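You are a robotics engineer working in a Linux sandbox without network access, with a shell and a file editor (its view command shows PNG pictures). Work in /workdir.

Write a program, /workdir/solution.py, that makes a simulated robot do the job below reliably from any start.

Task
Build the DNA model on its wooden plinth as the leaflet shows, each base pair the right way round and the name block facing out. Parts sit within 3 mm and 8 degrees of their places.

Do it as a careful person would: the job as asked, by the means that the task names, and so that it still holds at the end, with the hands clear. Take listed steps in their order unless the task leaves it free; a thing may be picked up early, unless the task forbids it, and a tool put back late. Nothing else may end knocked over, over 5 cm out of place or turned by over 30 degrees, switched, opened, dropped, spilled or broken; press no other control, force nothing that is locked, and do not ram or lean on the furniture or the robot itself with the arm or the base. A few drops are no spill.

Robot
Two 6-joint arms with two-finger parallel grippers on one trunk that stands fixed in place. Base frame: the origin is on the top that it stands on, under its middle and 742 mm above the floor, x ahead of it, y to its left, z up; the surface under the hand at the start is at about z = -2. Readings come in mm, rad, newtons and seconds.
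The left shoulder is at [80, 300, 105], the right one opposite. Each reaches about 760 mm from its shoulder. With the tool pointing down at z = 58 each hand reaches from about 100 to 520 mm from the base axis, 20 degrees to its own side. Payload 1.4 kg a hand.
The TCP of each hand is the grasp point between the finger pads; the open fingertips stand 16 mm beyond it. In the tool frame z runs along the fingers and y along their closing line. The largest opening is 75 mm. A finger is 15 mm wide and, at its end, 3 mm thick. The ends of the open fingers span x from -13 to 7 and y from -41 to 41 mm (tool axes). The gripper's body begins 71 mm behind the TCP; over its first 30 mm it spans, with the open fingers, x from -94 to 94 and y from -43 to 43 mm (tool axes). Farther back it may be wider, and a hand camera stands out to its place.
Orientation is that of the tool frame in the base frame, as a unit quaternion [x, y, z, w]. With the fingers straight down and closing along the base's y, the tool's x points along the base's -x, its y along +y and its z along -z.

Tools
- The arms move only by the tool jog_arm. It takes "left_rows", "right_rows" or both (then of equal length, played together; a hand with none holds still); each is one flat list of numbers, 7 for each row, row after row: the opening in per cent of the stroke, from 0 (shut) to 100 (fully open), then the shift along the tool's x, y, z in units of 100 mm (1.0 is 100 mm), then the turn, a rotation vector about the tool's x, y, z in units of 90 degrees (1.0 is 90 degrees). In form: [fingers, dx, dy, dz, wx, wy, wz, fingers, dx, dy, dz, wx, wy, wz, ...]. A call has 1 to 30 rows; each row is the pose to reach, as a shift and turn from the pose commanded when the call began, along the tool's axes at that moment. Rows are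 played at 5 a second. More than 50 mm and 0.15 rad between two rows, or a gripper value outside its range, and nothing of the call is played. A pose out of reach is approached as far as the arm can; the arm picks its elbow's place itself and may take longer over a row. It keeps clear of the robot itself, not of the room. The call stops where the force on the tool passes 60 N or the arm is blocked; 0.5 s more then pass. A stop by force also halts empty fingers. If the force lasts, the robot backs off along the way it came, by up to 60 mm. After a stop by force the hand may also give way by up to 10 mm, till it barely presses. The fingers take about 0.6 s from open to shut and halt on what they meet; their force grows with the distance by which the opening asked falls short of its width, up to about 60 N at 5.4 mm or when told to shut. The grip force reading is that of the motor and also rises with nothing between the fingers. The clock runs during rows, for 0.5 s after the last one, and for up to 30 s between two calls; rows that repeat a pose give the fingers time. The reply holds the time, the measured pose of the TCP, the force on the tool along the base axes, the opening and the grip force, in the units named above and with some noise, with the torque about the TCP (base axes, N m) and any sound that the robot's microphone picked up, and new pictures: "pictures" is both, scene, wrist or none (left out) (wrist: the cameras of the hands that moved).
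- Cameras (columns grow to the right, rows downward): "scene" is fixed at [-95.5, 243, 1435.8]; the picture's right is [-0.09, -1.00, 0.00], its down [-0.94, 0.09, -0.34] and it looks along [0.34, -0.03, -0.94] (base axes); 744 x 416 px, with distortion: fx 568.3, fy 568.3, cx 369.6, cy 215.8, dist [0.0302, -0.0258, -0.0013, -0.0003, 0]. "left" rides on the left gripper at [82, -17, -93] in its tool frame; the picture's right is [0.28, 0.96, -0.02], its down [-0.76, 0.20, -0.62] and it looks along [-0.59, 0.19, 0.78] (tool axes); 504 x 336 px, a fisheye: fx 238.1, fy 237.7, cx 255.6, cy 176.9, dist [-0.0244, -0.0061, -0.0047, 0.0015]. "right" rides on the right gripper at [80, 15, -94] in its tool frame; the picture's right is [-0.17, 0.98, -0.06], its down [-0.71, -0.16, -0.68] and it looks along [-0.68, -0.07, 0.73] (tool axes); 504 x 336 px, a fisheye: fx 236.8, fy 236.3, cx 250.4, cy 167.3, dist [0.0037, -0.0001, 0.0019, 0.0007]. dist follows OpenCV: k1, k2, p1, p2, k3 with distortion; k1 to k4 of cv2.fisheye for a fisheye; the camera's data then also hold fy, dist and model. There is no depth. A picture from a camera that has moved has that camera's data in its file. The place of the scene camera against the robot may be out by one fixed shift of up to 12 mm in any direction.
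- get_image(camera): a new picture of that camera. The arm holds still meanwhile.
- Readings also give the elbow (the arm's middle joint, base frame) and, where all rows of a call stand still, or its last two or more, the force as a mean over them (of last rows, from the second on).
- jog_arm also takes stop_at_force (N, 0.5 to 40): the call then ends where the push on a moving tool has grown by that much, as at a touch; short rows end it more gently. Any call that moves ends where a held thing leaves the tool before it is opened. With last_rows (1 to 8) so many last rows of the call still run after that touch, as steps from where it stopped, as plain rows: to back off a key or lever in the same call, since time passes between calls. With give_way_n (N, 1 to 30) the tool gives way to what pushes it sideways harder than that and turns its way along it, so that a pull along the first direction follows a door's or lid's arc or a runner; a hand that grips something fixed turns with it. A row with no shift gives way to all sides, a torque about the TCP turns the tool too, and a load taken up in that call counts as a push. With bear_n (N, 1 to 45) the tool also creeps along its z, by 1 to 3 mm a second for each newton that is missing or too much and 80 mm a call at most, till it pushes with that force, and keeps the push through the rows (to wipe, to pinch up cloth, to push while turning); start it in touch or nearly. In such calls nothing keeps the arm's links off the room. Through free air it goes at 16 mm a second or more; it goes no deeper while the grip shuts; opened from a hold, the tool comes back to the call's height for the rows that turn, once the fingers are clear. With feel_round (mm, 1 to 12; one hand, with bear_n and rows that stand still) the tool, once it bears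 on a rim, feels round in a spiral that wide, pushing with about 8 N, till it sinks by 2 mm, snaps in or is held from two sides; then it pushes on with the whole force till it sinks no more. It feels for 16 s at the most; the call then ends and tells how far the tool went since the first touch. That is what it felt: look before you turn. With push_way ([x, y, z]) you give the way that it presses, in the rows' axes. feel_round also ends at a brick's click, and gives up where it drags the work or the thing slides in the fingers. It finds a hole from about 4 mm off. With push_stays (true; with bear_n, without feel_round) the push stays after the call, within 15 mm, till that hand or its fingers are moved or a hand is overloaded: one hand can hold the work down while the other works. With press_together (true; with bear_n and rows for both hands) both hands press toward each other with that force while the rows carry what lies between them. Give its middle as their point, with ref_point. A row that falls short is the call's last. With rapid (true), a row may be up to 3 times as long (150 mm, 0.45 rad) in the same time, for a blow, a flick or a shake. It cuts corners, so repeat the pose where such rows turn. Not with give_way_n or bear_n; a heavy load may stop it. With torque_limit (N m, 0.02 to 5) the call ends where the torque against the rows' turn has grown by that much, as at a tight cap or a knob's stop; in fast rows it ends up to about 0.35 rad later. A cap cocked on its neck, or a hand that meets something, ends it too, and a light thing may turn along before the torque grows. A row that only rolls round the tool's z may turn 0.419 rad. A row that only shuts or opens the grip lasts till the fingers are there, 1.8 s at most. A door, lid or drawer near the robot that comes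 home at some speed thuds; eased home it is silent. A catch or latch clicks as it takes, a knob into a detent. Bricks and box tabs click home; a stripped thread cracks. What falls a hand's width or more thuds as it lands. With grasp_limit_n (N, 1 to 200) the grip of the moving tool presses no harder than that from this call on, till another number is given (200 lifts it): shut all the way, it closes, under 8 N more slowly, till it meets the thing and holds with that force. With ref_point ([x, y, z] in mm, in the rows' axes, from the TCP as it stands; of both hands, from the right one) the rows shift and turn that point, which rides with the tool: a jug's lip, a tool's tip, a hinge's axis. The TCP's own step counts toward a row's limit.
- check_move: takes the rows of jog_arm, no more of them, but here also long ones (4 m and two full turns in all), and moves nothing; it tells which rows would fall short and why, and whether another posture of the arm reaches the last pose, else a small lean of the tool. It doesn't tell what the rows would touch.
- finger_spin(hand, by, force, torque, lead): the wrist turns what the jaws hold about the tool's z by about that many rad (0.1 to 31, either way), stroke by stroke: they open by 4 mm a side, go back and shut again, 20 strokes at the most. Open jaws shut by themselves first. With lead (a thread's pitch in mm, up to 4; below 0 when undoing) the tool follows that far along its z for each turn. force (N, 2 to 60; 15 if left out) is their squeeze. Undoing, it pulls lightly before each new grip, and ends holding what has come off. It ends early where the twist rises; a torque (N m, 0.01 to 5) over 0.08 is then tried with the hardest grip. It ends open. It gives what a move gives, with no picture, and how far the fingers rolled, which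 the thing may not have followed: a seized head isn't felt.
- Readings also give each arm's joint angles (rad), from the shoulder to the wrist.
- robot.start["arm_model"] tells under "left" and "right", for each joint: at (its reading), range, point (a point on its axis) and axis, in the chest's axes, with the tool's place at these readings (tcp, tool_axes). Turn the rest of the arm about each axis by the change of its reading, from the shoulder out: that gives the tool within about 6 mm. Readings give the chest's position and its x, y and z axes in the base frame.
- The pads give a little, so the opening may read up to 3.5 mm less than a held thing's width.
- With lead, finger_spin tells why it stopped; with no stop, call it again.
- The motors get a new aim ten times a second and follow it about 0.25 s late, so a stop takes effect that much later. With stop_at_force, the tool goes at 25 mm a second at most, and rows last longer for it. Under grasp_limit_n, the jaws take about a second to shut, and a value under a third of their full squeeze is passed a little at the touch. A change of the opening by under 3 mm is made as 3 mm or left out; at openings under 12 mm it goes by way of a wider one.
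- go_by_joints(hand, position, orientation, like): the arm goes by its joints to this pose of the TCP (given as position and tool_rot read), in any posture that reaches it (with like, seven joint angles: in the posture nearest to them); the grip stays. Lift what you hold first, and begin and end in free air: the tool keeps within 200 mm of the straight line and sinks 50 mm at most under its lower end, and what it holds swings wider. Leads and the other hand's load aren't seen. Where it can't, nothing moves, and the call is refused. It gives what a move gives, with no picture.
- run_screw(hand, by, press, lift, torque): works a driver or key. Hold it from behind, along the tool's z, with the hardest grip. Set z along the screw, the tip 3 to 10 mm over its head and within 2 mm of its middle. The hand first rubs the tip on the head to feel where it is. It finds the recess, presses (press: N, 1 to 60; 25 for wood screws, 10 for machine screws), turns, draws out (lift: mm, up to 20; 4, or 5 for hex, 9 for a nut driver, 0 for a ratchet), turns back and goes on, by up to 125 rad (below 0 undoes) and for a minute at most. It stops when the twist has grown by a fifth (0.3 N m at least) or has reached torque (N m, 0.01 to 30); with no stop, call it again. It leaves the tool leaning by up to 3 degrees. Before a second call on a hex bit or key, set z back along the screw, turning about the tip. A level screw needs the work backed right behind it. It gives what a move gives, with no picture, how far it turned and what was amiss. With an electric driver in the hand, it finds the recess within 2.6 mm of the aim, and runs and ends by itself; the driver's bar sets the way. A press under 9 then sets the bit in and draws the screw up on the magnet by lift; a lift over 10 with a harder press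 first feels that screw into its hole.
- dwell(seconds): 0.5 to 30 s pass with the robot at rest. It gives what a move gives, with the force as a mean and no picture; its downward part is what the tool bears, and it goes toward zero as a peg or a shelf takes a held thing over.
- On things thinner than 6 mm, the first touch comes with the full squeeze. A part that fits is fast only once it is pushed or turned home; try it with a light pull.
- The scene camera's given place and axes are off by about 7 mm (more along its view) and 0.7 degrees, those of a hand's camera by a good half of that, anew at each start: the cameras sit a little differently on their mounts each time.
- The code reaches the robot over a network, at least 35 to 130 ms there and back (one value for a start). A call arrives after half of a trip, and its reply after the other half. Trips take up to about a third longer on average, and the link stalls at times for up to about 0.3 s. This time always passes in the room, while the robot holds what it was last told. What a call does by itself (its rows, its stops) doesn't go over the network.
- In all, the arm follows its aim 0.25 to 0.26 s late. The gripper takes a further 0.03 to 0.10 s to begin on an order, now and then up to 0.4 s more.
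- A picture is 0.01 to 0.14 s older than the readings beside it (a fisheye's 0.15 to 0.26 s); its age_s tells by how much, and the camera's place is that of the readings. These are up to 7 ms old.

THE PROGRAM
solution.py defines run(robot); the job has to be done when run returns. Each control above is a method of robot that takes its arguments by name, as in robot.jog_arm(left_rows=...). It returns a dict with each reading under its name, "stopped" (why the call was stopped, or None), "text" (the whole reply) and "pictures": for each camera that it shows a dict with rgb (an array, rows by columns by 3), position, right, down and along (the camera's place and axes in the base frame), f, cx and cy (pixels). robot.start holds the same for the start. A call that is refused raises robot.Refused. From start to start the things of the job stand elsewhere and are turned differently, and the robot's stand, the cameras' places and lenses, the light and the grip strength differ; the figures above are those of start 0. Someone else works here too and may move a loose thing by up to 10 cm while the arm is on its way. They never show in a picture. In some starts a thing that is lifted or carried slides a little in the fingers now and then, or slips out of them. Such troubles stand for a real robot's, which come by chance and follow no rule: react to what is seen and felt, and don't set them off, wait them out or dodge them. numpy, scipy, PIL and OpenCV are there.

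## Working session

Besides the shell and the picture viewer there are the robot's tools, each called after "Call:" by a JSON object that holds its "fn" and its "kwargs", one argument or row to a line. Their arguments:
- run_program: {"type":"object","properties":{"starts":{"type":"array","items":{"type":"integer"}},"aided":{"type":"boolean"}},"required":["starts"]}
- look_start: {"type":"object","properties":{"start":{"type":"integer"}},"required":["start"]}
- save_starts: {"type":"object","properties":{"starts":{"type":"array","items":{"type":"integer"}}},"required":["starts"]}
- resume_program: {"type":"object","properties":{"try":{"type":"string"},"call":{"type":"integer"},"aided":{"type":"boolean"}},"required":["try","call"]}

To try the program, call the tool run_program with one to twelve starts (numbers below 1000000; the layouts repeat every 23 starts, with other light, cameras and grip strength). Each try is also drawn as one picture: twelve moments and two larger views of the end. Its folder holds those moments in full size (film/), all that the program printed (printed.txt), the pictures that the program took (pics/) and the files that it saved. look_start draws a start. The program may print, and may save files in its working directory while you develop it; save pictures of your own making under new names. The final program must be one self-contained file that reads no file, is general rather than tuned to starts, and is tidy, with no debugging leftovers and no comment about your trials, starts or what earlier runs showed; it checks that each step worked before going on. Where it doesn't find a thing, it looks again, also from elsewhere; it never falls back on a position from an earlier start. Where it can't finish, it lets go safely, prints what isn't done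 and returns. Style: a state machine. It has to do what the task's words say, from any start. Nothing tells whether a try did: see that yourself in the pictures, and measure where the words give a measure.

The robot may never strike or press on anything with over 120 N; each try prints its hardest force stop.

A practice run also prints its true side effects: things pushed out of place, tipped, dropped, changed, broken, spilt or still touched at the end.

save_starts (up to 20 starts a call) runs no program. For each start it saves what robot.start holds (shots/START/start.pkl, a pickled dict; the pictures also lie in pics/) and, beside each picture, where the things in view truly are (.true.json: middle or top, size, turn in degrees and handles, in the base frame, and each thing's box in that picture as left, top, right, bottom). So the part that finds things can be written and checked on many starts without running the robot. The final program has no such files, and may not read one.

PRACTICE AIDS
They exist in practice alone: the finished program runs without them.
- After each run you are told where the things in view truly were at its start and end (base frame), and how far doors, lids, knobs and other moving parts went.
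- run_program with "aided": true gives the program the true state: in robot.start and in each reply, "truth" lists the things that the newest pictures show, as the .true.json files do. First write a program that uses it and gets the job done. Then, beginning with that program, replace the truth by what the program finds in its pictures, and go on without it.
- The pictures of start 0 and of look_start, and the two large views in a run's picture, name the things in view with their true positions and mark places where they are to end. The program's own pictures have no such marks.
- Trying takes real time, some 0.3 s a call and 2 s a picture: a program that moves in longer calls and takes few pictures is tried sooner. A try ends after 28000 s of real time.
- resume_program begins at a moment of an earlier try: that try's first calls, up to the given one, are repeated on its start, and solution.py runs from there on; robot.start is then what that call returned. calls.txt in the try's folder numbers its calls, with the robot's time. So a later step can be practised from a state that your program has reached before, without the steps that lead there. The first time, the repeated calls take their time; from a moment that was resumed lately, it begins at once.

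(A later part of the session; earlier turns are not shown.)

```bash
cd /workdir && cat src/d_view.py src/f_kinematics.py src/g_arm.py
```

```text
# ---------------------------------------------------------------------------
# Pictures, and fitting the models' edges to them
# ---------------------------------------------------------------------------


class Picture:
    """One hand-camera picture with its fisheye lens, balanced on the table's white."""

    def __init__(self, data):
        self.focal = np.array([data["f"], data.get("fy", data["f"])])
        self.centre = np.array([data["cx"], data["cy"]])
        self.distortion = np.asarray(data["dist"], float)
        self.raw = np.asarray(data["rgb"], np.float32)
        self.size = np.array(self.raw.shape[1::-1])
        u, _, vt = np.linalg.svd(np.c_[data["right"], data["down"], data["along"]])
        self.read_pose = pose(u @ vt, data["position"])
        self.rgb = None

    def _bent(self, angle):
        return angle * np.polyval(np.r_[self.distortion[::-1], 1.0], angle ** 2)

    def pixels(self, points):
        r = np.maximum(np.hypot(points[..., 0], points[..., 1]), 1e-9)
        stretch = self._bent(np.arctan2(r, points[..., 2]).clip(0, 1.5)) / r
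        return points[..., :2] * stretch[..., None] * self.focal + self.centre

    def rays(self, pixels):
        flat = (np.asarray(pixels, float) - self.centre) / self.focal
        grid = np.linspace(0, 1.5, 400)
        angle = np.interp(np.linalg.norm(flat, axis=-1), self._bent(grid), grid)[..., None]
        return np.concatenate([unit(flat) * np.sin(angle), np.cos(angle)], axis=-1)

    def inside(self, pixels, margin=4):
        """Whether pixels lie within the frame and within the lens's round field."""
        framed = ((pixels >= margin) & (pixels <= self.size - 1 - margin)).all(-1)
        return framed & (np.linalg.norm(pixels - self.centre, axis=-1) < 0.49 * self.size[0] - margin)

    def sample(self, pixels):
        grid = pixels.astype(np.float32)
        return cv2.remap(self.rgb, grid[..., 0], grid[..., 1], cv2.INTER_CUBIC,
                         borderMode=cv2.BORDER_REPLICATE)

    def balance(self, camera, white):
        """Takes the bright, colourless stretch of the near table as white, if it shows."""
        pixels = np.mgrid[0:self.size[0]:6, 0:self.size[1]:6].reshape(2, -1).T
        steep = (self.rays(pixels) @ camera[2, :3] < -0.45) & self.inside(pixels)
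        colours = self.raw[pixels[steep, 1], pixels[steep, 0]]
        colours = colours[colours.min(1) > 0.62 * colours.max(1)]
        if len(colours) > 20:
            low, high = np.percentile(colours.sum(1), (72, 96))
            bright = colours[(colours.sum(1) >= low) & (colours.sum(1) <= high)]
            white = np.maximum(np.median(bright, axis=0), 20.0)
        self.rgb = self.raw / white.astype(np.float32)
        return white

    def colour_masks(self):
        """For each material, the pixels that could show it."""
        hue, saturation, value = cv2.split(
            cv2.cvtColor(cv2.GaussianBlur(self.rgb, (0, 0), 0.7), cv2.COLOR_RGB2HSV))
        coloured = (saturation > 0.3) & (saturation * value > 0.09)
        hues = {RED: (335, 372), ORANGE: (0, 34), YELLOW: (32, 72), GREEN: (85, 170), BLUE: (200, 243),
                PURPLE: (240, 300)}
        masks = {material: coloured & ((hue - low) % 360 < high - low)
                 for material, (low, high) in hues.items()}
        masks[WOOD] = (saturation > 0.18) & (saturation * value > 0.07) & (np.abs(hue - 25) < 21)
        smooth = cv2.GaussianBlur(value, (0, 0), 1.0)
        around = cv2.morphologyEx(smooth, cv2.MORPH_CLOSE, np.ones((61, 61), np.uint8))
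        masks[STEEL] = ~coloured
        masks[GREY] = ~coloured & (value > 0.2 * around) & (value < 0.75 * around)
        masks[TABLE] = ~coloured & (smooth > 0.7 * around) & (smooth > 0.5)
        masks[BLACK] = ~coloured & (value < 0.42 * around) & (around > 0.55)
        return masks


def trace(scene, rays):
    """What rays from the camera meet in a scene of (shape, pose in the camera, size) entries."""
    depth, entry = np.full(len(rays), np.inf), np.full(len(rays), -1)
    solid, material = np.full(len(rays), -1), np.full(len(rays), TABLE)
    normal = np.zeros((len(rays), 3))
    for number, (shape, T, size) in enumerate(scene):
        near = np.flatnonzero(T[:3, 3] @ T[:3, 3] - (rays @ T[:3, 3]) ** 2 < (shape.reach * size) ** 2)
        if not len(near):
            continue
        ray, far, which, facing = shape.cast(inverse(T)[:3, 3] / size, rays[near] @ T[:3, :3])
        nearer = far * size < depth[near[ray]]
        ray = near[ray[nearer]]
        depth[ray], entry[ray], solid[ray] = far[nearer] * size, number, which[nearer]
        material[ray], normal[ray] = shape.material[which[nearer]], facing[nearer] @ T[:3, :3].T
    return depth, entry, solid, material, normal


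class Outline:
    """The edge points of one scene entry that should show, and the colour step across each."""

    def __init__(self, picture, scene, number, up, least_step=0.2):
        shape, T, size = scene[number]
        points, ways, solids = shape.contour(inverse(T)[:3, 3] / size)
        seen = apply(T, points * size)
        pixels = picture.pixels(seen)
        framed = np.flatnonzero(picture.inside(pixels))
        cells = np.floor(pixels[framed] / 2.0) @ (1, 1000) + solids[framed] * 1e6
        keep = framed[np.unique(cells, return_index=True)[1]]
        points, seen, pixels, solids = points[keep], seen[keep], pixels[keep], solids[keep]
        across = unit(picture.pixels(seen + 0.1 * ways[keep] @ T[:3, :3].T) - pixels)[:, ::-1] * (1, -1)
        probes = pixels + np.array([0.0, -0.4, 0.4, -2.0, 2.0])[:, None, None] * across
        depth, entry, solid, material, normal = (
            a.reshape(5, len(points), *a.shape[1:])
            for a in trace(scene, picture.rays(probes.reshape(-1, 2))))
        far, upward = np.linalg.norm(seen, axis=1), normal @ up
        # The upright faces of the plinth's steel fittings mirror its wood.
        material[(material == STEEL) & (upward < 0.3)] = WOOD
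        shade = np.where(entry < 0, 1.0, 0.62 + 0.38 * upward.clip(-0.3))
        colour = PAINT[material] * shade[..., None]
        step, wide_step = colour[2] - colour[1], colour[4] - colour[3]
        # Of two pale faces either may look lighter; only grey plastic is never lighter than the table.
        pale = (np.isin(material, (WHITE, TABLE, STEEL, GREY)).all(0)
                & ((entry[1] != entry[2]) | ((normal[1] * normal[2]).sum(1) < 0.8)))
        either_way = pale & (material == WHITE).any(0)
        step[either_way] = wide_step[either_way] = 0.35
        good = ((depth[0] > far - 1.5) & (depth[1:3].min(0) > far - 8.0)
                & ((entry[1:3] == number) & (solid[1:3] == solids)).any(0)
                & (material != UNKNOWN).all(0) & (material[1:3] == material[3:5]).all(0)
                & (np.linalg.norm([step, wide_step], axis=2) > least_step).all(0))
        self.points, self.across, self.step = points[good] * size, across[good], wide_step[good]
        self.pale, self.either_way = pale[good], either_way[good]
        self.pixels_per_mm = picture.focal[0] / far[good]
        # To a level view, tops show the room's sheen, and grey is lost against the room behind it.
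        unsure = ((entry >= 0) & (upward > 0.98))[1:3].any(0) | (material[1:3] <= GREY).all(0)
        glancing = unsure & (seen @ up > -0.3 * far)
        self.trust = (np.select([pale, material[1] == material[2]], [0.4, 0.25], 1.0) * (1 - 0.7 * glancing))[good]
        self.solids = solids[good]  # DEBUG

    def _probe(self):
        """Weights that turn a colour difference into a share of the expected step."""
        probe = self.step - 0.6 * self.step.mean(1, keepdims=True)
        return probe / (probe * self.step).sum(1, keepdims=True)

    def hunt(self, picture, T, covariance):
        """The twist, of many drawn from the covariance, that lays most points on their edges."""
        chance = np.random.default_rng(0)
        some = chance.permutation(len(self.points))[:80]
        points, across, probe = self.points[some], self.across[some], self._probe()[some]
        best = mean = np.zeros(6)
        for reach in (3.5, 3.0, 2.5, 2.0, 1.5):
            twists = np.vstack([best, chance.multivariate_normal(mean, covariance, 300)])
            turns = Rotation.from_rotvec(twists[:, 3:]).as_matrix()
            pixels = picture.pixels(apply(T, points @ turns.transpose(0, 2, 1) + twists[:, None, :3]))
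            step = picture.sample(pixels + reach * across) - picture.sample(pixels - reach * across)
            step = (step * probe).sum(2)
            score = np.where(self.either_way[some], np.abs(step), step).clip(0, 0.6) @ self.trust[some]
            elite = twists[np.argsort(-score)[:20]]
            best, mean, covariance = elite[0], elite[:8].mean(0), np.cov(elite.T) + 0.05 * covariance
        return best

    def search(self, picture, T, span):
        """Where each edge point shows within span pixels, and how clearly, from 0 to 1."""
        pixels = picture.pixels(apply(T, self.points))
        offsets = np.arange(-span - 3.5, span + 3.51, 0.5)
        line = pixels[:, None] + offsets[:, None] * self.across[:, None]
        stretch = np.where(self.pale, 2.0, 0.6) * self.pixels_per_mm
        along = self.across[:, None, ::-1] * (1, -1) * stretch.clip(0.8)[:, None, None]
        colours = np.mean([picture.sample(line + share * along) for share in np.linspace(-1, 1, 5)], axis=0)
        profile = np.einsum("nkc,nc->nk", colours, self._probe())
        slope = (profile[:, 4:] - profile[:, :-4] + profile[:, 3:-1] - profile[:, 1:-3]) / 3
        slope[self.either_way] = np.abs(slope[self.either_way])
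        # A faint edge stands out from the soft shadows around it by being sharp.
        slope[self.pale] = 2.5 * white_tophat(slope[self.pale], size=(1, 13))
        peak, before, after = slope[:, 5:-5], slope[:, 4:-6], slope[:, 6:-4]
        offsets = offsets[7:-7]
        score = np.minimum(peak, 0.4) * (1 - 0.5 * (offsets / (span + 0.5)) ** 2)
        score = np.where((peak >= before) & (peak > after), score, 0.0)
        rows, best = np.arange(len(pixels)), score.argmax(1)
        peak, before, after = peak[rows, best], before[rows, best], after[rows, best]
        fine = 0.25 * (after - before) / np.maximum(2 * peak - before - after, 1e-6)
        clarity = (score[rows, best] > 0) * (peak > 0.09) * np.minimum(peak / 0.2, 1.0)
        return pixels + (offsets[best] + fine.clip(-0.5, 0.5))[:, None] * self.across, clarity

    def misfit(self, picture, T, targets):
        """Each point's distance from its edge in pixels, and its slope by a twist of the body."""
        seen = apply(T, self.points)
        nudged = picture.pixels(seen + 0.01 * np.vstack([np.zeros(3), T[:3, :3].T])[:, None])
        off = ((nudged - targets) * self.across).sum(2)
        slope = (off[1:] - off[0]).T / 0.01
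        return off[0], np.hstack([slope, np.cross(self.points, slope)])


class Fit:
    """A body's pose in the camera, fitted to the picture from a guess with a known covariance."""

    EDGE_NOISE = 0.35
    FEWEST_POINTS = 14

    def __init__(self, picture, scene, number, up, covariance, hunt=False):
        scene = list(scene)
        shape, guess, self.size = scene[number]
        self.pose, self.quality, self.count = guess, 0.0, 0
        stiffness = np.linalg.inv(covariance)
        for spans in ((), (3, 2), (2,)) if hunt else ((4, 3, 2), (2,)):
            scene[number] = (shape, self.pose, self.size)
            self.outline = outline = Outline(picture, scene, number, up)
            if len(outline.points) < self.FEWEST_POINTS:
                return
            if not spans:
                self.pose = guess @ from_twist(outline.hunt(picture, guess, covariance))
            for span in spans:
                targets, clarity = outline.search(picture, self.pose, span)
                for width in (0.6 * span, 0.3 * span):
                    off, slope = outline.misfit(picture, self.pose, targets)
                    weight = clarity * outline.trust / (1 + (off / width) ** 2) ** 2 / width ** 2
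                    drift = to_twist(inverse(guess) @ self.pose)
                    twist = np.linalg.solve((slope.T * weight) @ slope + stiffness,
                                            -(slope.T * weight) @ off - stiffness @ drift)
                    self.pose = self.pose @ from_twist(twist)
        off, slope = outline.misfit(picture, self.pose, targets)
        weight = clarity * outline.trust / (1 + (off / 0.6) ** 2) ** 2
        # Neighbouring points share their errors, so many of them count for only a few.
        weight /= self.EDGE_NOISE ** 2 * max(1.0, weight.sum() / 25)
        self.information, self.pull = (slope.T * weight) @ slope, -(slope.T * weight) @ off
        self.covariance = np.linalg.inv(self.information + stiffness)
        self.matched = (clarity > 0) & (np.abs(off) < 0.7 + 0.3 * outline.pixels_per_mm)
        self.count = len(off)
        self.quality = self.matched @ outline.trust / outline.trust.sum()

    def turned(self, yaw):
        """The same fit for a body that looks alike after this turn about its z."""
        twin, change = copy.copy(self), adjoint(turn(z=yaw))
        twin.pose, twin.pull = self.pose @ turn(z=yaw), change.T @ self.pull
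        twin.information = change.T @ self.information @ change
        twin.covariance = change.T @ self.covariance @ change
        return twin


# ---------------------------------------------------------------------------
# The arms' kinematics
# ---------------------------------------------------------------------------


def about(axis, angles):
    """Rotation matrices about the x, y or z axis (0, 1 or 2), one for each angle."""
    R = np.zeros(np.shape(angles) + (3, 3))
    a, b = (axis + 1) % 3, (axis + 2) % 3
    R[..., axis, axis] = 1.0
    R[..., a, a] = R[..., b, b] = np.cos(angles)
    R[..., b, a], R[..., a, b] = np.sin(angles), -np.sin(angles)
    return R


def poses(R, p):
    T = np.zeros(np.broadcast_shapes(R.shape[:-2], np.shape(p)[:-1]) + (4, 4))
    T[..., :3, :3], T[..., :3, 3], T[..., 3, 3] = R, p, 1.0
    return T


class Kinematics:
    """One arm, with the joints swing, shoulder, elbow, wrist, side and roll.

    All methods take a single posture or pose as well as an array of them.
    """

    AXES = (2, 1, 1, 1, 0, 2)

    def __init__(self, start, side):
        model, moving = start["arm_model"][side], [0, 1, 3, 4, 5, 6]
        chest = np.round(start["chest position"])
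        point, axis = np.array(model["point"])[moving] + chest, np.array(model["axis"])[moving]
        u, _, vt = np.linalg.svd(np.transpose(model["tool_axes"]))
        tool = pose(u @ vt, model["tcp"] + chest)
        centre = point[5] + axis[5] * ((point[4] - point[5]) @ axis[5])
        lengths = np.linalg.norm(np.diff([*point[1:4], centre], axis=0), axis=1)
        self.base = np.r_[point[0, :2], point[1, 2]]
        self.links = np.array([(np.linalg.norm(point[1] - self.base), 0, 0), *np.outer(lengths, UP),
                               (0, 0, 0), -apply(inverse(tool), centre)])
        posture = self.solve(tool)[0]
        sense = np.sign((self.chain(posture)[2] * axis).sum(1))
        travel = np.array(model["range"])[moving] - np.array(model["at"])[moving, None]
        self.low, self.high = np.sort(posture[:, None] + sense[:, None] * travel).T

    def chain(self, q):
        """The tool's pose, a point on each joint's axis, and the axes."""
        R, p, points, axes = np.eye(3), self.base + np.zeros(q.shape[:-1] + (3,)), [], []
        for joint, axis in enumerate(self.AXES):
            R = R @ about(axis, q[..., joint])
            points.append(p)
            axes.append(R[..., axis])
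            p = p + R @ self.links[joint]
        return poses(R, p), np.stack(points, -2), np.stack(axes, -2)

    def tool(self, q):
        return self.chain(q)[0]

    def jacobian(self, q, point):
        """How a point that rides with the tool shifts and turns with each joint."""
        _, points, axes = self.chain(q)
        return np.vstack([np.cross(axes, point - points).T, axes.T])

    def solve(self, T):
        """The posture for a pose of the tool, and by how many mm the arm is too short for it."""
        centre = T[..., :3, 3] - T[..., :3, :3] @ self.links[5] - self.base
        swing = np.arctan2(centre[..., 1], centre[..., 0])
        M = about(2, -swing) @ T[..., :3, :3]
        pitch = np.arctan2(M[..., 0, 2], M[..., 2, 2]) % (2 * np.pi)
        side, roll = -np.arcsin(M[..., 1, 2].clip(-1, 1)), np.arctan2(M[..., 1, 0], M[..., 1, 1])
        upper, fore, wrist = self.links[1:4, 2]
        out = np.hypot(centre[..., 0], centre[..., 1]) - self.links[0, 0] - wrist * np.sin(pitch)
        up = centre[..., 2] - wrist * np.cos(pitch)
        span = np.hypot(out, up)
        elbow = np.arccos(((span ** 2 - upper ** 2 - fore ** 2) / (2 * upper * fore)).clip(-1, 1))
        shoulder = np.arctan2(out, up) - np.arctan2(fore * np.sin(elbow), upper + fore * np.cos(elbow))
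        q = np.stack([swing, shoulder, elbow, pitch - shoulder - elbow, side, roll], -1)
        return q, np.maximum(span - upper - fore, 0.0)

    def slack(self, q):
        """The angle that is left to the nearest joint limit."""
        return np.minimum(q - self.low, self.high - q).min(-1)


# ---------------------------------------------------------------------------
# Driving an arm
# ---------------------------------------------------------------------------

FULL_GAP = 75.0
DOWN = np.diag([-1.0, 1.0, -1.0, 1.0])


class Arm:
    """Keeps one arm's readings and the posture it was last told, and turns postures into rows."""

    # Friction leaves each joint about this far short of its aim.
    STICKING = np.array([1.8, 4.8, 4.6, 4.5, 2.6, 2.3]) * 1e-3
    # How hard each joint pulls toward its aim, in N mm for a rad.
    STIFFNESS = np.array([80, 80, 80, 10, 10, 10]) * 1e3

    def __init__(self, robot, side):
        self.robot, self.side = robot, side
        self.kin = Kinematics(robot.start, side)
        self.note(robot.start)
        self.aim, self.lag, self.opening = self.read, np.zeros(6), FULL_GAP
        self.in_step = False

    def note(self, reply):
        quaternion = reply[self.side + "_tool_rot"]
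        self.tool = pose(Rotation.from_quat(quaternion).as_matrix(), reply[self.side + "_position"])
        self.read = self.kin.solve(self.tool)[0]
        self.gap, self.joint_angles = reply[self.side + "_finger_gap"], reply[self.side + "_joint angles"]
        self.force = np.array(reply[self.side + "_contact_force"], float)

    def get_in_step(self):
        """Rows count from the commanded pose; only a move to an absolute pose makes it known."""
        for margin in (0.05, 0.15, 0.3):
            posture = self.read.clip(self.kin.low + margin, self.kin.high - margin)
            T = self.kin.tool(posture)
            try:
                reply = self.robot.go_by_joints(
                    hand=self.side, position=T[:3, 3].tolist(), like=list(self.joint_angles),
                    orientation=Rotation.from_matrix(T[:3, :3]).as_quat().tolist())
            except self.robot.Refused:
                continue
            self.note(reply)
            self.in_step = not reply["stopped"]
            self.aim = posture if self.in_step else self.read
            return

    def paced(self, postures, stride):
        """The way through the postures, in rows of at most stride mm that start and end gently."""
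        corners = np.vstack([self.aim, postures])
        shares = np.linspace(0, 1, 9)[1:, None, None]
        fine = corners[:-1] + shares * np.diff(corners, axis=0)
        fine = np.vstack([self.aim, fine.transpose(1, 0, 2).reshape(-1, 6)])
        T = self.kin.tool(fine)
        step = np.maximum(np.linalg.norm(np.diff(T[:, :3, 3], axis=0), axis=1),
                          200 * np.linalg.norm(np.diff(T[:, :3, :3], axis=0), axis=(1, 2)))
        gone = np.r_[0.0, np.cumsum(step + 1e-9)]
        for count in itertools.count(1):
            speeds = np.minimum(np.arange(1, count + 1), np.arange(count, 0, -1)).clip(0, 3) / 3
            if speeds.sum() * stride >= gone[-1]:
                break
        marks = np.cumsum(speeds) / speeds.sum() * gone[-1]
        return list(np.transpose([np.interp(marks, gone, joint) for joint in fine.T]))

    def bearing_down(self, posture, force):
        """How far beyond a posture the joints must aim for the TCP to push straight down."""
        return -force * self.kin.jacobian(posture, self.kin.tool(posture)[:3, 3])[2] / self.STIFFNESS

    def rows(self, script):
        back, rows, turned = inverse(self.kin.tool(self.aim)), [], np.zeros(3)
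        for posture, opening in script:
            moved, shortest = to_twist(back @ self.kin.tool(posture)).reshape(2, 3)
            beyond_half_turn = np.linalg.norm(shortest - turned) > 4
            turned = shortest - 2 * np.pi * unit(shortest) if beyond_half_turn else shortest
            rows += [100 * opening / FULL_GAP, *moved / 100, *turned / (90 * DEG)]
        return [float(value) for value in rows]

    def barred(self, postures, opening):
        """Whether the robot's guard against meeting itself bars the "way" through postures, or its "goal"."""
        rows = self.rows([(posture, opening) for posture in postures[::-1 - len(postures) // 30][::-1]])
        text = self.robot.check_move(**{self.side + "_rows": rows})["text"]
        if "would meet" not in text:
            return None
        return "goal" if "no clear posture" in text else "way"

    def played(self, script, reply):
        self.note(reply)
        for posture, self.opening in script:
            self.lag = (self.lag + posture - self.aim).clip(-self.STICKING, self.STICKING)
            self.aim = posture
        if reply["stopped"]:
            self.aim, self.in_step = self.read, False


def play(robot, scripts, look=False):
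    """Plays a list of (posture, opening) on each arm at once, and returns the last reply."""
    length = max(len(script) for script in scripts.values())
    for first in range(0, length, 30):
        pieces = {arm: (script + script[-1:] * length)[first:min(first + 30, length)]
                  for arm, script in scripts.items()}
        call = {"pictures": "wrist"} if look and first + 30 >= length else {}
        reply = robot.jog_arm(**call, **{arm.side + "_rows": arm.rows(pieces[arm]) for arm in pieces})
        if "out of reach" in reply["text"]:
            reply = {**reply, "stopped": reply["stopped"] or "a row fell short"}
        for arm in pieces:
            arm.played(pieces[arm], reply)
        if reply["stopped"]:
            break
    return reply
```

```bash
cd /workdir && cat src/h_world.py src/i_look.py
```

```text
# ---------------------------------------------------------------------------
# What is believed about the parts and about the arms' errors
# ---------------------------------------------------------------------------


def spread(mm, degrees):
    """Standard deviations of a twist."""
    return np.r_[np.broadcast_to(mm, 3), np.broadcast_to(degrees, 3) * DEG]


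LYING_ANYWHERE = spread((30, 30, 0.1), (0.1, 0.1, 20))


class Belief:
    """One Kalman filter over all that is estimated; each member owns a slice of its state."""

    def __init__(self):
        self.covariance, self.members = np.zeros((0, 0)), []

    def add(self, member, deviations):
        count = len(self.covariance)
        member.slot = np.arange(count, count + len(deviations))
        self.covariance = np.pad(self.covariance, (0, len(deviations)))
        self.members.append(member)
        self.loosen(member, deviations)

    def remove(self, member):
        self.members.remove(member)
        self.covariance = np.delete(np.delete(self.covariance, member.slot, 0), member.slot, 1)
        for other in self.members:
            other.slot = other.slot - len(member.slot) * (other.slot > member.slot[0])

    def loosen(self, member, deviations):
        self.covariance[member.slot, member.slot] += np.square(deviations)

    def widen(self, member, covariance):
        self.covariance[np.ix_(member.slot, member.slot)] += covariance

    def forget(self, member, deviations):
        self.covariance[member.slot] = self.covariance[:, member.slot] = 0.0
        self.loosen(member, deviations)

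    def absorb(self, predict, measured, information, pull=0.0):
        """Takes in a measured pose; predict gives the expected one and its Jacobian."""
        done = np.zeros(len(self.covariance))
        for _ in range(3):
            expected, jacobian = predict()
            cross = self.covariance @ jacobian.T
            gain = cross @ np.linalg.inv(np.eye(6) + information @ jacobian @ cross)
            surprise = to_twist(inverse(expected) @ measured) + jacobian @ done
            step = gain @ (pull + information @ surprise) - done
            for member in self.members:
                member.correct(step[member.slot])
            done += step
        self.covariance -= gain @ information @ cross.T
        self.covariance = (self.covariance + self.covariance.T) / 2


class Numbers:
    """Plain estimated numbers."""

    def __init__(self, belief, values, deviations):
        self.values = np.array(values, float)
        belief.add(self, deviations)

    def correct(self, step):
        self.values += step


class Frame:
    """An estimated pose relative to a parent frame."""

    def __init__(self, belief, parent, local, deviations):
        self.belief, self.parent, self.local = belief, parent, local
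        self.slide = np.eye(4)
        belief.add(self, deviations)

    def correct(self, step):
        self.local = self.local @ from_twist(step)

    def pose(self):
        return (self.parent.pose() if self.parent else np.eye(4)) @ self.slide @ self.local

    def jacobian(self):
        """How the frame's twist, about the base's origin and axes, depends on the state."""
        jacobian = self.parent.jacobian() if self.parent else np.zeros((6, len(self.belief.covariance)))
        jacobian[:, self.slot] = adjoint(self.pose())
        return jacobian

    def located(self):
        """The pose, and how a twist about the frame's own axes depends on the state."""
        return self.pose(), adjoint(inverse(self.pose())) @ self.jacobian()

    def put(self, parent, local, deviations):
        self.parent, self.local = parent, local
        self.belief.forget(self, deviations)


class Linkage(Numbers):
    """An arm's true end: its joints read with offsets, have backlash and sag under load."""

    def __init__(self, belief, kin):
        self.kin = kin
        self.foot = Frame(belief, None, shift(*kin.base), spread((12, 6, 5), (0.4, 1, 0.4)))
        offsets, sag = (0.4, 0.6, 0.6, 3, 2, 2), (0, 0.4, 0.3, 0.6, 0, 0)
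        backlash = (0.15, 0.05, 0.05, 0.05, 0.05, 0.05)
        super().__init__(belief, np.zeros(18), np.array(offsets + backlash + sag) * DEG)
        self.read, self.heading = np.zeros(6), np.zeros(6)

    def _levers(self, read):
        points = self.kin.chain(read)[1][..., :2]
        reach = np.linalg.norm(points[..., 4:5, :] - points, axis=-1)
        return reach * (0, 1 / 400, 1 / 250, 1 / 74, 0, 0)

    def errors(self, read, heading=0.0):
        """What has to be added to the joints' readings."""
        offsets, backlash, sag = self.values.reshape(3, 6)
        return offsets + backlash * heading + sag * self._levers(read)

    def mounting(self):
        return self.foot.pose() @ shift(*-self.kin.base)

    def pose(self):
        return self.mounting() @ self.kin.tool(self.read + self.errors(self.read, self.heading))

    def jacobian(self):
        by_joint = self.kin.jacobian(self.read + self.errors(self.read, self.heading), np.zeros(3))
        jacobian = self.foot.jacobian()
        by_joint = adjoint(self.mounting()) @ by_joint
        jacobian[:, self.slot] = np.hstack([by_joint, by_joint * self.heading,
                                            by_joint * self._levers(self.read)])
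        return jacobian


class Hand:
    """Where an arm's jaws, fingers and camera truly are."""

    WOBBLE = spread(0.45, 0.13)

    def __init__(self, belief, arm, start_picture):
        self.belief, self.arm = belief, arm
        self.linkage = Linkage(belief, arm.kin)
        self.flange = Frame(belief, self.linkage, np.eye(4), spread(1.5, 0.7))
        self.jaws = Frame(belief, self.flange, np.eye(4), self.WOBBLE)
        mount = inverse(arm.tool) @ start_picture.read_pose
        self.camera = Frame(belief, self.jaws, mount, spread(4, 0.35))
        self.fingers = [Frame(belief, self.jaws, np.eye(4), spread(0.25, 0.25)) for _ in FINGERS]
        for finger, side in zip(self.fingers, FINGERS):
            finger.shape, finger.sightings = FINGERS[side], 0
        # Whatever the joints' errors, the TCP is read to some millimetres in front of the arm.
        ahead = shift(*arm.kin.base) @ shift(340) @ DOWN
        self.linkage.read = arm.kin.solve(ahead)[0]
        belief.absorb(self.flange.located, ahead, np.diag(spread(3, 90) ** -2))
        self.rest = self.overview(np.sign(arm.kin.base[1]) * 50, 170, 160, 4)
        self.bound_for, self.troubles, self.white = arm.tool, [], np.full(3, 170.0)
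        self.follow()

    def overview(self, bearing, radius, height, lean):
        """A posture that holds the hand high over the table; the angles are in degrees."""
        kin = self.arm.kin
        T = shift(*kin.base[:2]) @ turn(z=bearing * DEG) @ shift(radius, 0, height) @ turn(y=-lean * DEG)
        return kin.solve(T @ DOWN)[0].clip(kin.low + 0.04, kin.high - 0.04)

    def follow(self):
        """Takes over the arm's latest readings. An error beyond the usual wobble lasts over short moves."""
        error = to_twist(self.jaws.local) * np.exp(-np.sum((self.arm.read - self.linkage.read) ** 2))
        error *= (np.abs(error) > 4 * self.WOBBLE).any()
        self.jaws.put(self.flange, from_twist(error), self.WOBBLE + 0.3 * np.abs(error))
        self.linkage.read, self.linkage.heading = self.arm.read, self.arm.lag / Arm.STICKING
        for finger, side in zip(self.fingers, FINGERS):
            finger.slide = shift(y=side * self.arm.gap / 2)

    def posture_for(self, T):
        """The readings at which the jaws have these poses, and the slack to the arm's limits."""
        kin = self.arm.kin
        true, short = kin.solve(inverse(self.linkage.mounting()) @ T @ inverse(self.flange.local))
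        read = true - self.linkage.errors(true - self.linkage.errors(true))
        return read, np.minimum(kin.slack(read), read[..., 2] - 0.15 - short / 100)

    def reach(self, places, grips):
        """Postures for gripping things at these places, and how far they must lean to be in reach."""
        places, grips = (T[..., None, :, :] for T in np.broadcast_arrays(places, grips))
        leans = np.r_[-10:-4:2, -4:6:0.5, 6:26:2] * DEG
        swing = about(2, self.arm.kin.solve(places @ grips)[0][..., 0])
        R = swing @ about(1, -leans) @ swing.swapaxes(-1, -2) @ places[..., :3, :3]
        postures, slack = self.posture_for(poses(R, places[..., :3, 3]) @ grips)
        best = (np.minimum(slack, 0.04) - 0.2 * np.abs(leans)).argmax(-1)[..., None]
        in_reach = np.take_along_axis(slack, best, -1)[..., 0] >= 0.03
        return (np.take_along_axis(postures, best[..., None], -2)[..., 0, :],
                np.where(in_reach, np.abs(leans[best[..., 0]]), np.inf))

    def bad_luck(self, jaws):
        """For poses of the jaws: about how often things have gone wrong on the way to such a pose."""
        return sum(np.exp(-(((jaws - T) / (0.7, 0.7, 0.7, 40)) ** 2).sum((-2, -1))) for T in self.troubles)

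    def chain(self, read):
        """The jaws' poses and the joints' places and axes at these readings."""
        T, points, axes = self.arm.kin.chain(read + self.linkage.errors(read))
        mounting = self.linkage.mounting()
        return mounting @ T @ self.flange.local, apply(mounting, points), axes


class Part(Frame):
    """One piece of the kit."""

    def __init__(self, belief, kind, parent, local):
        super().__init__(belief, parent, local, LYING_ANYWHERE)
        self.kind, self.shape, self.sightings, self.relays = kind, kind.shape, 0, 0
        self.built_in, self.turn_known = False, kind.symmetry == kind.fit_symmetry


class World:
    """The table, the parts found so far and the hands."""

    def __init__(self, arms, start):
        self.belief = Belief()
        self.scale = Numbers(self.belief, [1.0], [0.05])
        self.table = Frame(self.belief, None, shift(z=-4), spread((0, 0, 5), 0))
        self.hands = [Hand(self.belief, arm, Picture(start["pictures"][arm.side])) for arm in arms]
        self.parts, self.leaflet, self.handled = [], None, None
        self.on_table = [(0.0, 0.0)]
        cells = np.mgrid[30:720:30, -840:841:30].reshape(2, -1).T
        self.cells = cells[self.is_open(cells)]
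        self.curiosity = np.ones(len(self.cells))

    @property
    def size(self):
        return self.scale.values[0]

    @property
    def floor(self):
        return self.table.local[2, 3]

    @property
    def plinth(self):
        return next(iter(self.loose(PLINTH)), None)

    def loose(self, kind):
        return [part for part in self.parts if part.kind is kind and not part.built_in]

    def other(self, hand):
        return self.hands[1 - self.hands.index(hand)]

    def load_of(self, hand):
        return next((part for part in self.parts if part.parent is hand.jaws), None)

    def top_of(self, part, above=0.0):
        return shift(*apply(part.pose(), UP * (part.shape.high[2] * self.size + above)))

    def leeway(self, part, mm, degrees):
        """The covariance of a slide of this size, in the ways that the part is free to go."""
        shifts, turns = np.ones(3), np.ones(3)
        if part.parent is self.table:
            shifts[2] = turns[:2] = 0.02
        elif part.parent is not self.plinth:
            shifts[1] = turns[::2] = 0.2
        axes = adjoint(inverse(pose(part.local)))
        return axes * spread(mm * shifts, degrees * turns) ** 2 @ axes.T

    def jolt(self, strength):
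        """Allows for the plinth having slid, and the parts on it having shifted in their play."""
        self.belief.loosen(self.plinth, strength * spread((0.4, 0.4, 0), (0, 0, 0.3)))
        for part in self.parts:
            if part.built_in:
                self.belief.loosen(part, strength * spread((1, 1, 0.1), (0.3, 0.3, 1)) * part.local[2, 3] / 300)

    def is_open(self, places):
        """Whether a part could lie at these places (x, y): near an arm, but not in its foot."""
        reach = cdist(places, [hand.arm.kin.base[:2] for hand in self.hands]).min(1)
        return (reach > 85) & (reach < 720) & (np.linalg.norm(places, axis=1) > 80)

    def is_table(self, places):
        """Whether these places (x, y) lie between things that have been seen on the table."""
        edges = ConvexHull(self.on_table).equations
        return (places @ edges[:, :2].T + edges[:, 2]).max(1) < -10

    def add(self, kind, T):
        local = shift(*T[:2, 3]) @ turn(z=yaw_of(T))
        self.on_table += list(apply(local, kind.shape.beads(40)[:, :3])[:, :2])
        if kind is PLINTH and self.plinth:
            self.plinth.put(self.table, local, LYING_ANYWHERE)
            return self.plinth
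        self.parts.append(Part(self.belief, kind, self.table, local))
        return self.parts[-1]

    def lose(self, part):
        """Forgets a part that is not where it was; it is most likely near there."""
        self.curiosity += 5 * np.exp(-((self.cells - part.pose()[:2, 3]) ** 2).sum(1) / 130 ** 2)
        self.parts.remove(part)
        self.belief.remove(part)
        if part is self.handled:
            self.handled = None


# ---------------------------------------------------------------------------
# Bringing the belief up to date with a picture
# ---------------------------------------------------------------------------


class Look:
    """Fits what is known to one picture, finds what is new in it and drops what has gone."""

    FARTHEST = 520.0

    def __init__(self, world, hand, data):
        self.world, self.hand, self.belief = world, hand, world.belief
        self.picture = Picture(data)
        hand.white = self.picture.balance(hand.camera.pose(), hand.white)
        self.masks = self.picture.colour_masks()
        self.fits, self.misfits = {}, {}
        for finger in hand.fingers:
            if finger.sightings < 8 and hand.arm.gap > 30:
                self.track(finger)
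        self.track_parts(3.0)
        if self.is_bewildered():
            self.belief.loosen(hand.jaws, 5 * hand.WOBBLE)
            self.track_parts(12.0)
        for kind in KINDS:
            for guess in self.guesses(kind):
                self.discover(kind, guess)
        self.track_parts(8.0)
        for part in [part for part in self.misfits if part in world.parts and self.is_gone(part)]:
            world.lose(part)
        self.read, self.seen_scene = hand.arm.read, self.scene()[1]

    def camera(self):
        """Where the picture was taken from, by all that is known now."""
        return self.hand.chain(self.read)[0] @ self.hand.camera.local

    def sample(self, places):
        """How well each of a grid of places is seen past the known bodies, and its colour."""
        grid = np.indices(self.picture.size // 4).T * 4 + 2
        hidden = trace(self.seen_scene, self.picture.rays(grid.reshape(-1, 2)))[1] >= 0
        free = self.picture.inside(grid) & ~hidden.reshape(grid.shape[:2])
        free = cv2.erode(free.astype(np.float32), np.ones((3, 3), np.uint8))
        seen = apply(inverse(self.camera()), places).astype(np.float32)
        pixels = self.picture.pixels(seen).astype(np.float32)
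        weight = cv2.remap(free, pixels / 4 - 0.5, None, cv2.INTER_NEAREST)
        return weight * np.minimum(1.0, 400 / np.linalg.norm(seen, axis=-1)) ** 2, self.picture.sample(pixels)

    def size_of(self, body):
        return 1.0 if body in self.hand.fingers else self.world.size

    def scene(self):
        """The bodies that may show, and their entries for tracing."""
        back = inverse(self.hand.camera.pose())
        bodies = self.hand.fingers + self.world.parts
        return bodies, [(body.shape, back @ body.pose(), self.size_of(body)) for body in bodies]

    def expect(self, body, size, local=np.eye(4)):
        """The pose in the camera at which a model of that size covers the body, and its Jacobian."""
        place = body.pose() @ local
        T = inverse(self.hand.camera.pose()) @ place
        jacobian = adjoint(inverse(place)) @ (body.jacobian() - self.hand.camera.jacobian())
        if body not in self.hand.fingers:
            T[:3, 3] *= size / self.world.size
            jacobian[:3] *= size / self.world.size
            jacobian[:3, self.world.scale.slot[0]] = -T[:3, 3] @ T[:3, :3] / self.world.size
        return T, jacobian

    def doubt(self, body, local=np.eye(4)):
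        T, jacobian = self.expect(body, self.size_of(body), local)
        return T, jacobian @ self.belief.covariance @ jacobian.T

    def blur(self, T, covariance):
        """By how many pixels a body's expected place in the picture may be off."""
        sight = unit(T[:3, 3] @ T[:3, :3])
        across = np.trace(covariance[:3, :3]) - sight @ covariance[:3, :3] @ sight
        mm = np.sqrt(across / 2 + 600 * np.trace(covariance[3:, 3:]))
        return mm * self.picture.focal[0] / np.linalg.norm(T[:3, 3])

    def take(self, body, fit):
        self.belief.absorb(lambda: self.expect(body, fit.size), fit.pose, fit.information, fit.pull)
        self.fits[body] = fit
        body.sightings += 1

    def track(self, body):
        T, covariance = self.doubt(body)
        bodies, scene = self.scene()
        setting = self.picture, scene, bodies.index(body), self.hand.camera.pose()[2, :3]
        fit = Fit(*setting, covariance, hunt=self.blur(T, covariance) > 2.0)
        least = 0.45 if body.shape is BLOCK.shape else 0.58
        if body is self.world.handled:
            leeway = self.world.leeway(body, 3, 5)
            slid = Fit(*setting, covariance + leeway, hunt=True)
            if slid.quality > max(fit.quality + 0.08, least):
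                DEBUG("slid", body.kind.name, fit.quality, slid.quality, to_twist(inverse(T) @ slid.pose))
                self.belief.widen(body, leeway)
                fit, covariance = slid, covariance + leeway
        drift = to_twist(inverse(T) @ fit.pose)
        if fit.quality >= least and drift @ np.linalg.solve(covariance, drift) < 40:
            self.take(body, fit)
        else:
            self.misfits[body] = fit

    def track_parts(self, most_blur):
        eye = self.hand.camera.pose()[:3, 3]
        for part in sorted(self.world.parts, key=lambda p: np.linalg.norm(p.pose()[:3, 3] - eye)):
            T, covariance = self.doubt(part)
            if (part not in self.fits and part.parent is not self.world.other(self.hand).jaws
                    and np.linalg.norm(T[:3, 3]) < self.FARTHEST
                    and self.picture.inside(self.picture.pixels(T[:3, 3]), -20)
                    and (part is self.world.handled or self.blur(T, covariance) < most_blur)):
                self.track(part)

    def evidence(self, part):
        """How much of the picture speaks for the part being where it is believed, less what speaks against."""
        fit = self.fits.get(part) or self.misfits.get(part)
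        return (fit.quality - 0.45) * fit.count if fit else 0.0

    def is_bewildered(self):
        """Whether so little fits that it is the hand which is not where it is believed to be."""
        fitting, unfitting = (sum(fit.count for body, fit in fits.items() if body.parent is not self.hand.jaws)
                              for fits in (self.fits, self.misfits))
        return unfitting > 100 + 2 * fitting

    def backdrop(self, kind):
        """The scene's entries that can be relied on while looking for a part of this kind."""
        def is_sure(body):
            if kind is PLINTH and body.parent is self.world.plinth:
                body = body.parent
            return body in self.fits or body.parent is not self.world.table

        return [entry for body, entry in zip(*self.scene()) if is_sure(body)]

    def shown(self, part, points):
        """The pixels of points of a part, and whether the part should show there."""
        bodies, scene = self.scene()
        seen = apply(scene[bodies.index(part)][1], points * self.world.size)
        pixels = self.picture.pixels(seen)
        return pixels, self.picture.inside(pixels) & (trace(scene, unit(seen))[1] == bodies.index(part))

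    def is_gone(self, part):
        """Whether bare table shows where a loose part should be."""
        if part in self.fits or part.parent is not self.world.table or part.kind is PLINTH:
            return False
        if part.kind is BLOCK:
            return self.misfits[part].count > 110 and self.misfits[part].quality < 0.3
        pixels, shown = self.shown(part, part.shape.spots)
        column, row = pixels[shown].round().astype(int).T
        return shown.mean() > 0.5 and self.masks[TABLE][row, column].mean() > 0.65

    def agreement(self, shape, poses_in_camera):
        """For each pose, the share of the shape's spots that the picture shows in their colour."""
        seen = shape.spots * self.world.size @ poses_in_camera[:, :3, :3].transpose(0, 2, 1)
        pixels = self.picture.pixels(seen + poses_in_camera[:, None, :3, 3])
        column, row = pixels.round().astype(int).clip(0, self.picture.size - 1).transpose(2, 0, 1)
        shares = [self.masks[material][row, column][:, shape.spot_materials == material].mean(1)
                  for material in np.unique(shape.spot_materials)]
        return np.mean(shares, axis=0)

    def guesses(self, kind):
        """For each patch of colour that no known body explains, poses of a part that would."""
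        for material, anchor, least_area, most_area in kind.patches:
            mask = cv2.morphologyEx(self.masks[material].astype(np.uint8), cv2.MORPH_OPEN,
                                    np.ones((3, 3), np.uint8))
            count, numbers, stats, middles = cv2.connectedComponentsWithStats(mask)
            for number in 1 + np.argsort(-stats[1:, cv2.CC_STAT_AREA]):
                camera, size = self.hand.camera.pose(), self.world.size
                ray = camera[:3, :3] @ self.picture.rays(middles[number])
                far = (self.world.floor + anchor[2] * size - camera[2, 3]) / ray[2]
                area = stats[number, cv2.CC_STAT_AREA] * (far / self.picture.focal[0]) ** 2
                if not (0 < far < self.FARTHEST and ray[2] < -0.3 and least_area < area < most_area
                        and self.world.is_open([(camera[:3, 3] + far * ray)[:2]])[0]):
                    continue
                pixels = np.argwhere(numbers == number)[:, ::-1]
                rays = self.picture.rays(pixels[::1 + len(pixels) // 40])
                if np.mean(trace(self.backdrop(kind), rays)[1] >= 0) > 0.4:
                    continue
                turns = about(2, np.arange(0, 360, 4) * DEG)
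                options = poses(turns, camera[:3, 3] + far * ray - turns @ anchor * size)
                shares = self.agreement(kind.shape, inverse(camera) @ options)
                if shares.max() > 0.4:
                    yield options[sum(np.roll(shares, k) for k in range(-2, 3)).argmax()]

    def fit_new(self, kind, guess, mm, degrees):
        T, covariance = self.doubt(self.world.table, inverse(self.world.table.pose()) @ guess)
        sight = unit(T[:3, 3] @ T[:3, :3])
        loose = np.diag(spread((mm, mm, 0.3), (0.2, 0.2, degrees)) ** 2)
        loose[3:5, 3:5] += covariance[3:5, 3:5]
        loose[:3, :3] += np.outer(sight, sight) * covariance[2, 2] / sight[2] ** 2
        riders = [part for part in self.world.parts if kind is PLINTH and part.parent is self.world.plinth]
        scene = self.backdrop(kind) + [(part.shape, T @ part.local, self.world.size) for part in riders]
        return Fit(self.picture, scene + [(kind.shape, T, self.world.size)], len(scene),
                   self.hand.camera.pose()[2, :3], loose, hunt=True)

    def fit_plinth(self, guess):
        """Finds the square slab, then its quarter turn; None where the picture does not tell that."""
        for leeway in ((14, 8), (1, 1)):
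            fits = [self.fit_new(PLINTH, guess @ turn(z=k * np.pi / 2), *leeway) for k in range(4)]
            slab = self.hand.camera.pose() @ max(fits, key=lambda fit: fit.quality).pose
            guess = shift(*slab[:3, 3]) @ turn(z=yaw_of(slab))
        merits = np.array([(fit.quality - 0.6) * fit.count for fit in fits])
        fits = [fit for fit, merit in zip(fits, merits) if merit > merits.max() - 20]
        if self.world.plinth:
            believed = self.doubt(self.world.plinth)[0]
            return min(fits, key=lambda fit: abs(yaw_of(inverse(believed) @ fit.pose)))
        return fits[0] if len(fits) == 1 else None

    def discover(self, kind, guess):
        fit = self.fit_plinth(guess) if kind is PLINTH else self.fit_new(kind, guess, 3, 0.1 if kind is CAP else 4)
        if not fit or fit.quality < 0.8 or fit.count < (120 if kind is PLINTH else 20):
            return
        options = []
        for part in self.world.loose(kind):
            T, jacobian = self.expect(part, fit.size)
            yaw = yaw_of(inverse(T) @ fit.pose)
            turned = fit.turned(wrap(yaw, kind.symmetry) - yaw)
            drift = to_twist(inverse(T) @ turned.pose)
            covariance = jacobian @ self.belief.covariance @ jacobian.T + turned.covariance
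            options.append((drift @ np.linalg.solve(covariance, drift), np.linalg.norm(drift[:3]),
                            part, turned))
        if options and min(options, key=lambda o: o[0])[0] < 40:
            _, _, part, turned = min(options, key=lambda o: o[0])
            if part not in self.fits:
                self.take(part, turned)
            return
        for _, distance, part, _ in options:
            if distance < 25:
                if part in self.fits:
                    return
                if kind is not PLINTH:
                    self.world.lose(part)
        self.take(self.world.add(kind, self.hand.camera.pose() @ fit.pose), fit)
```

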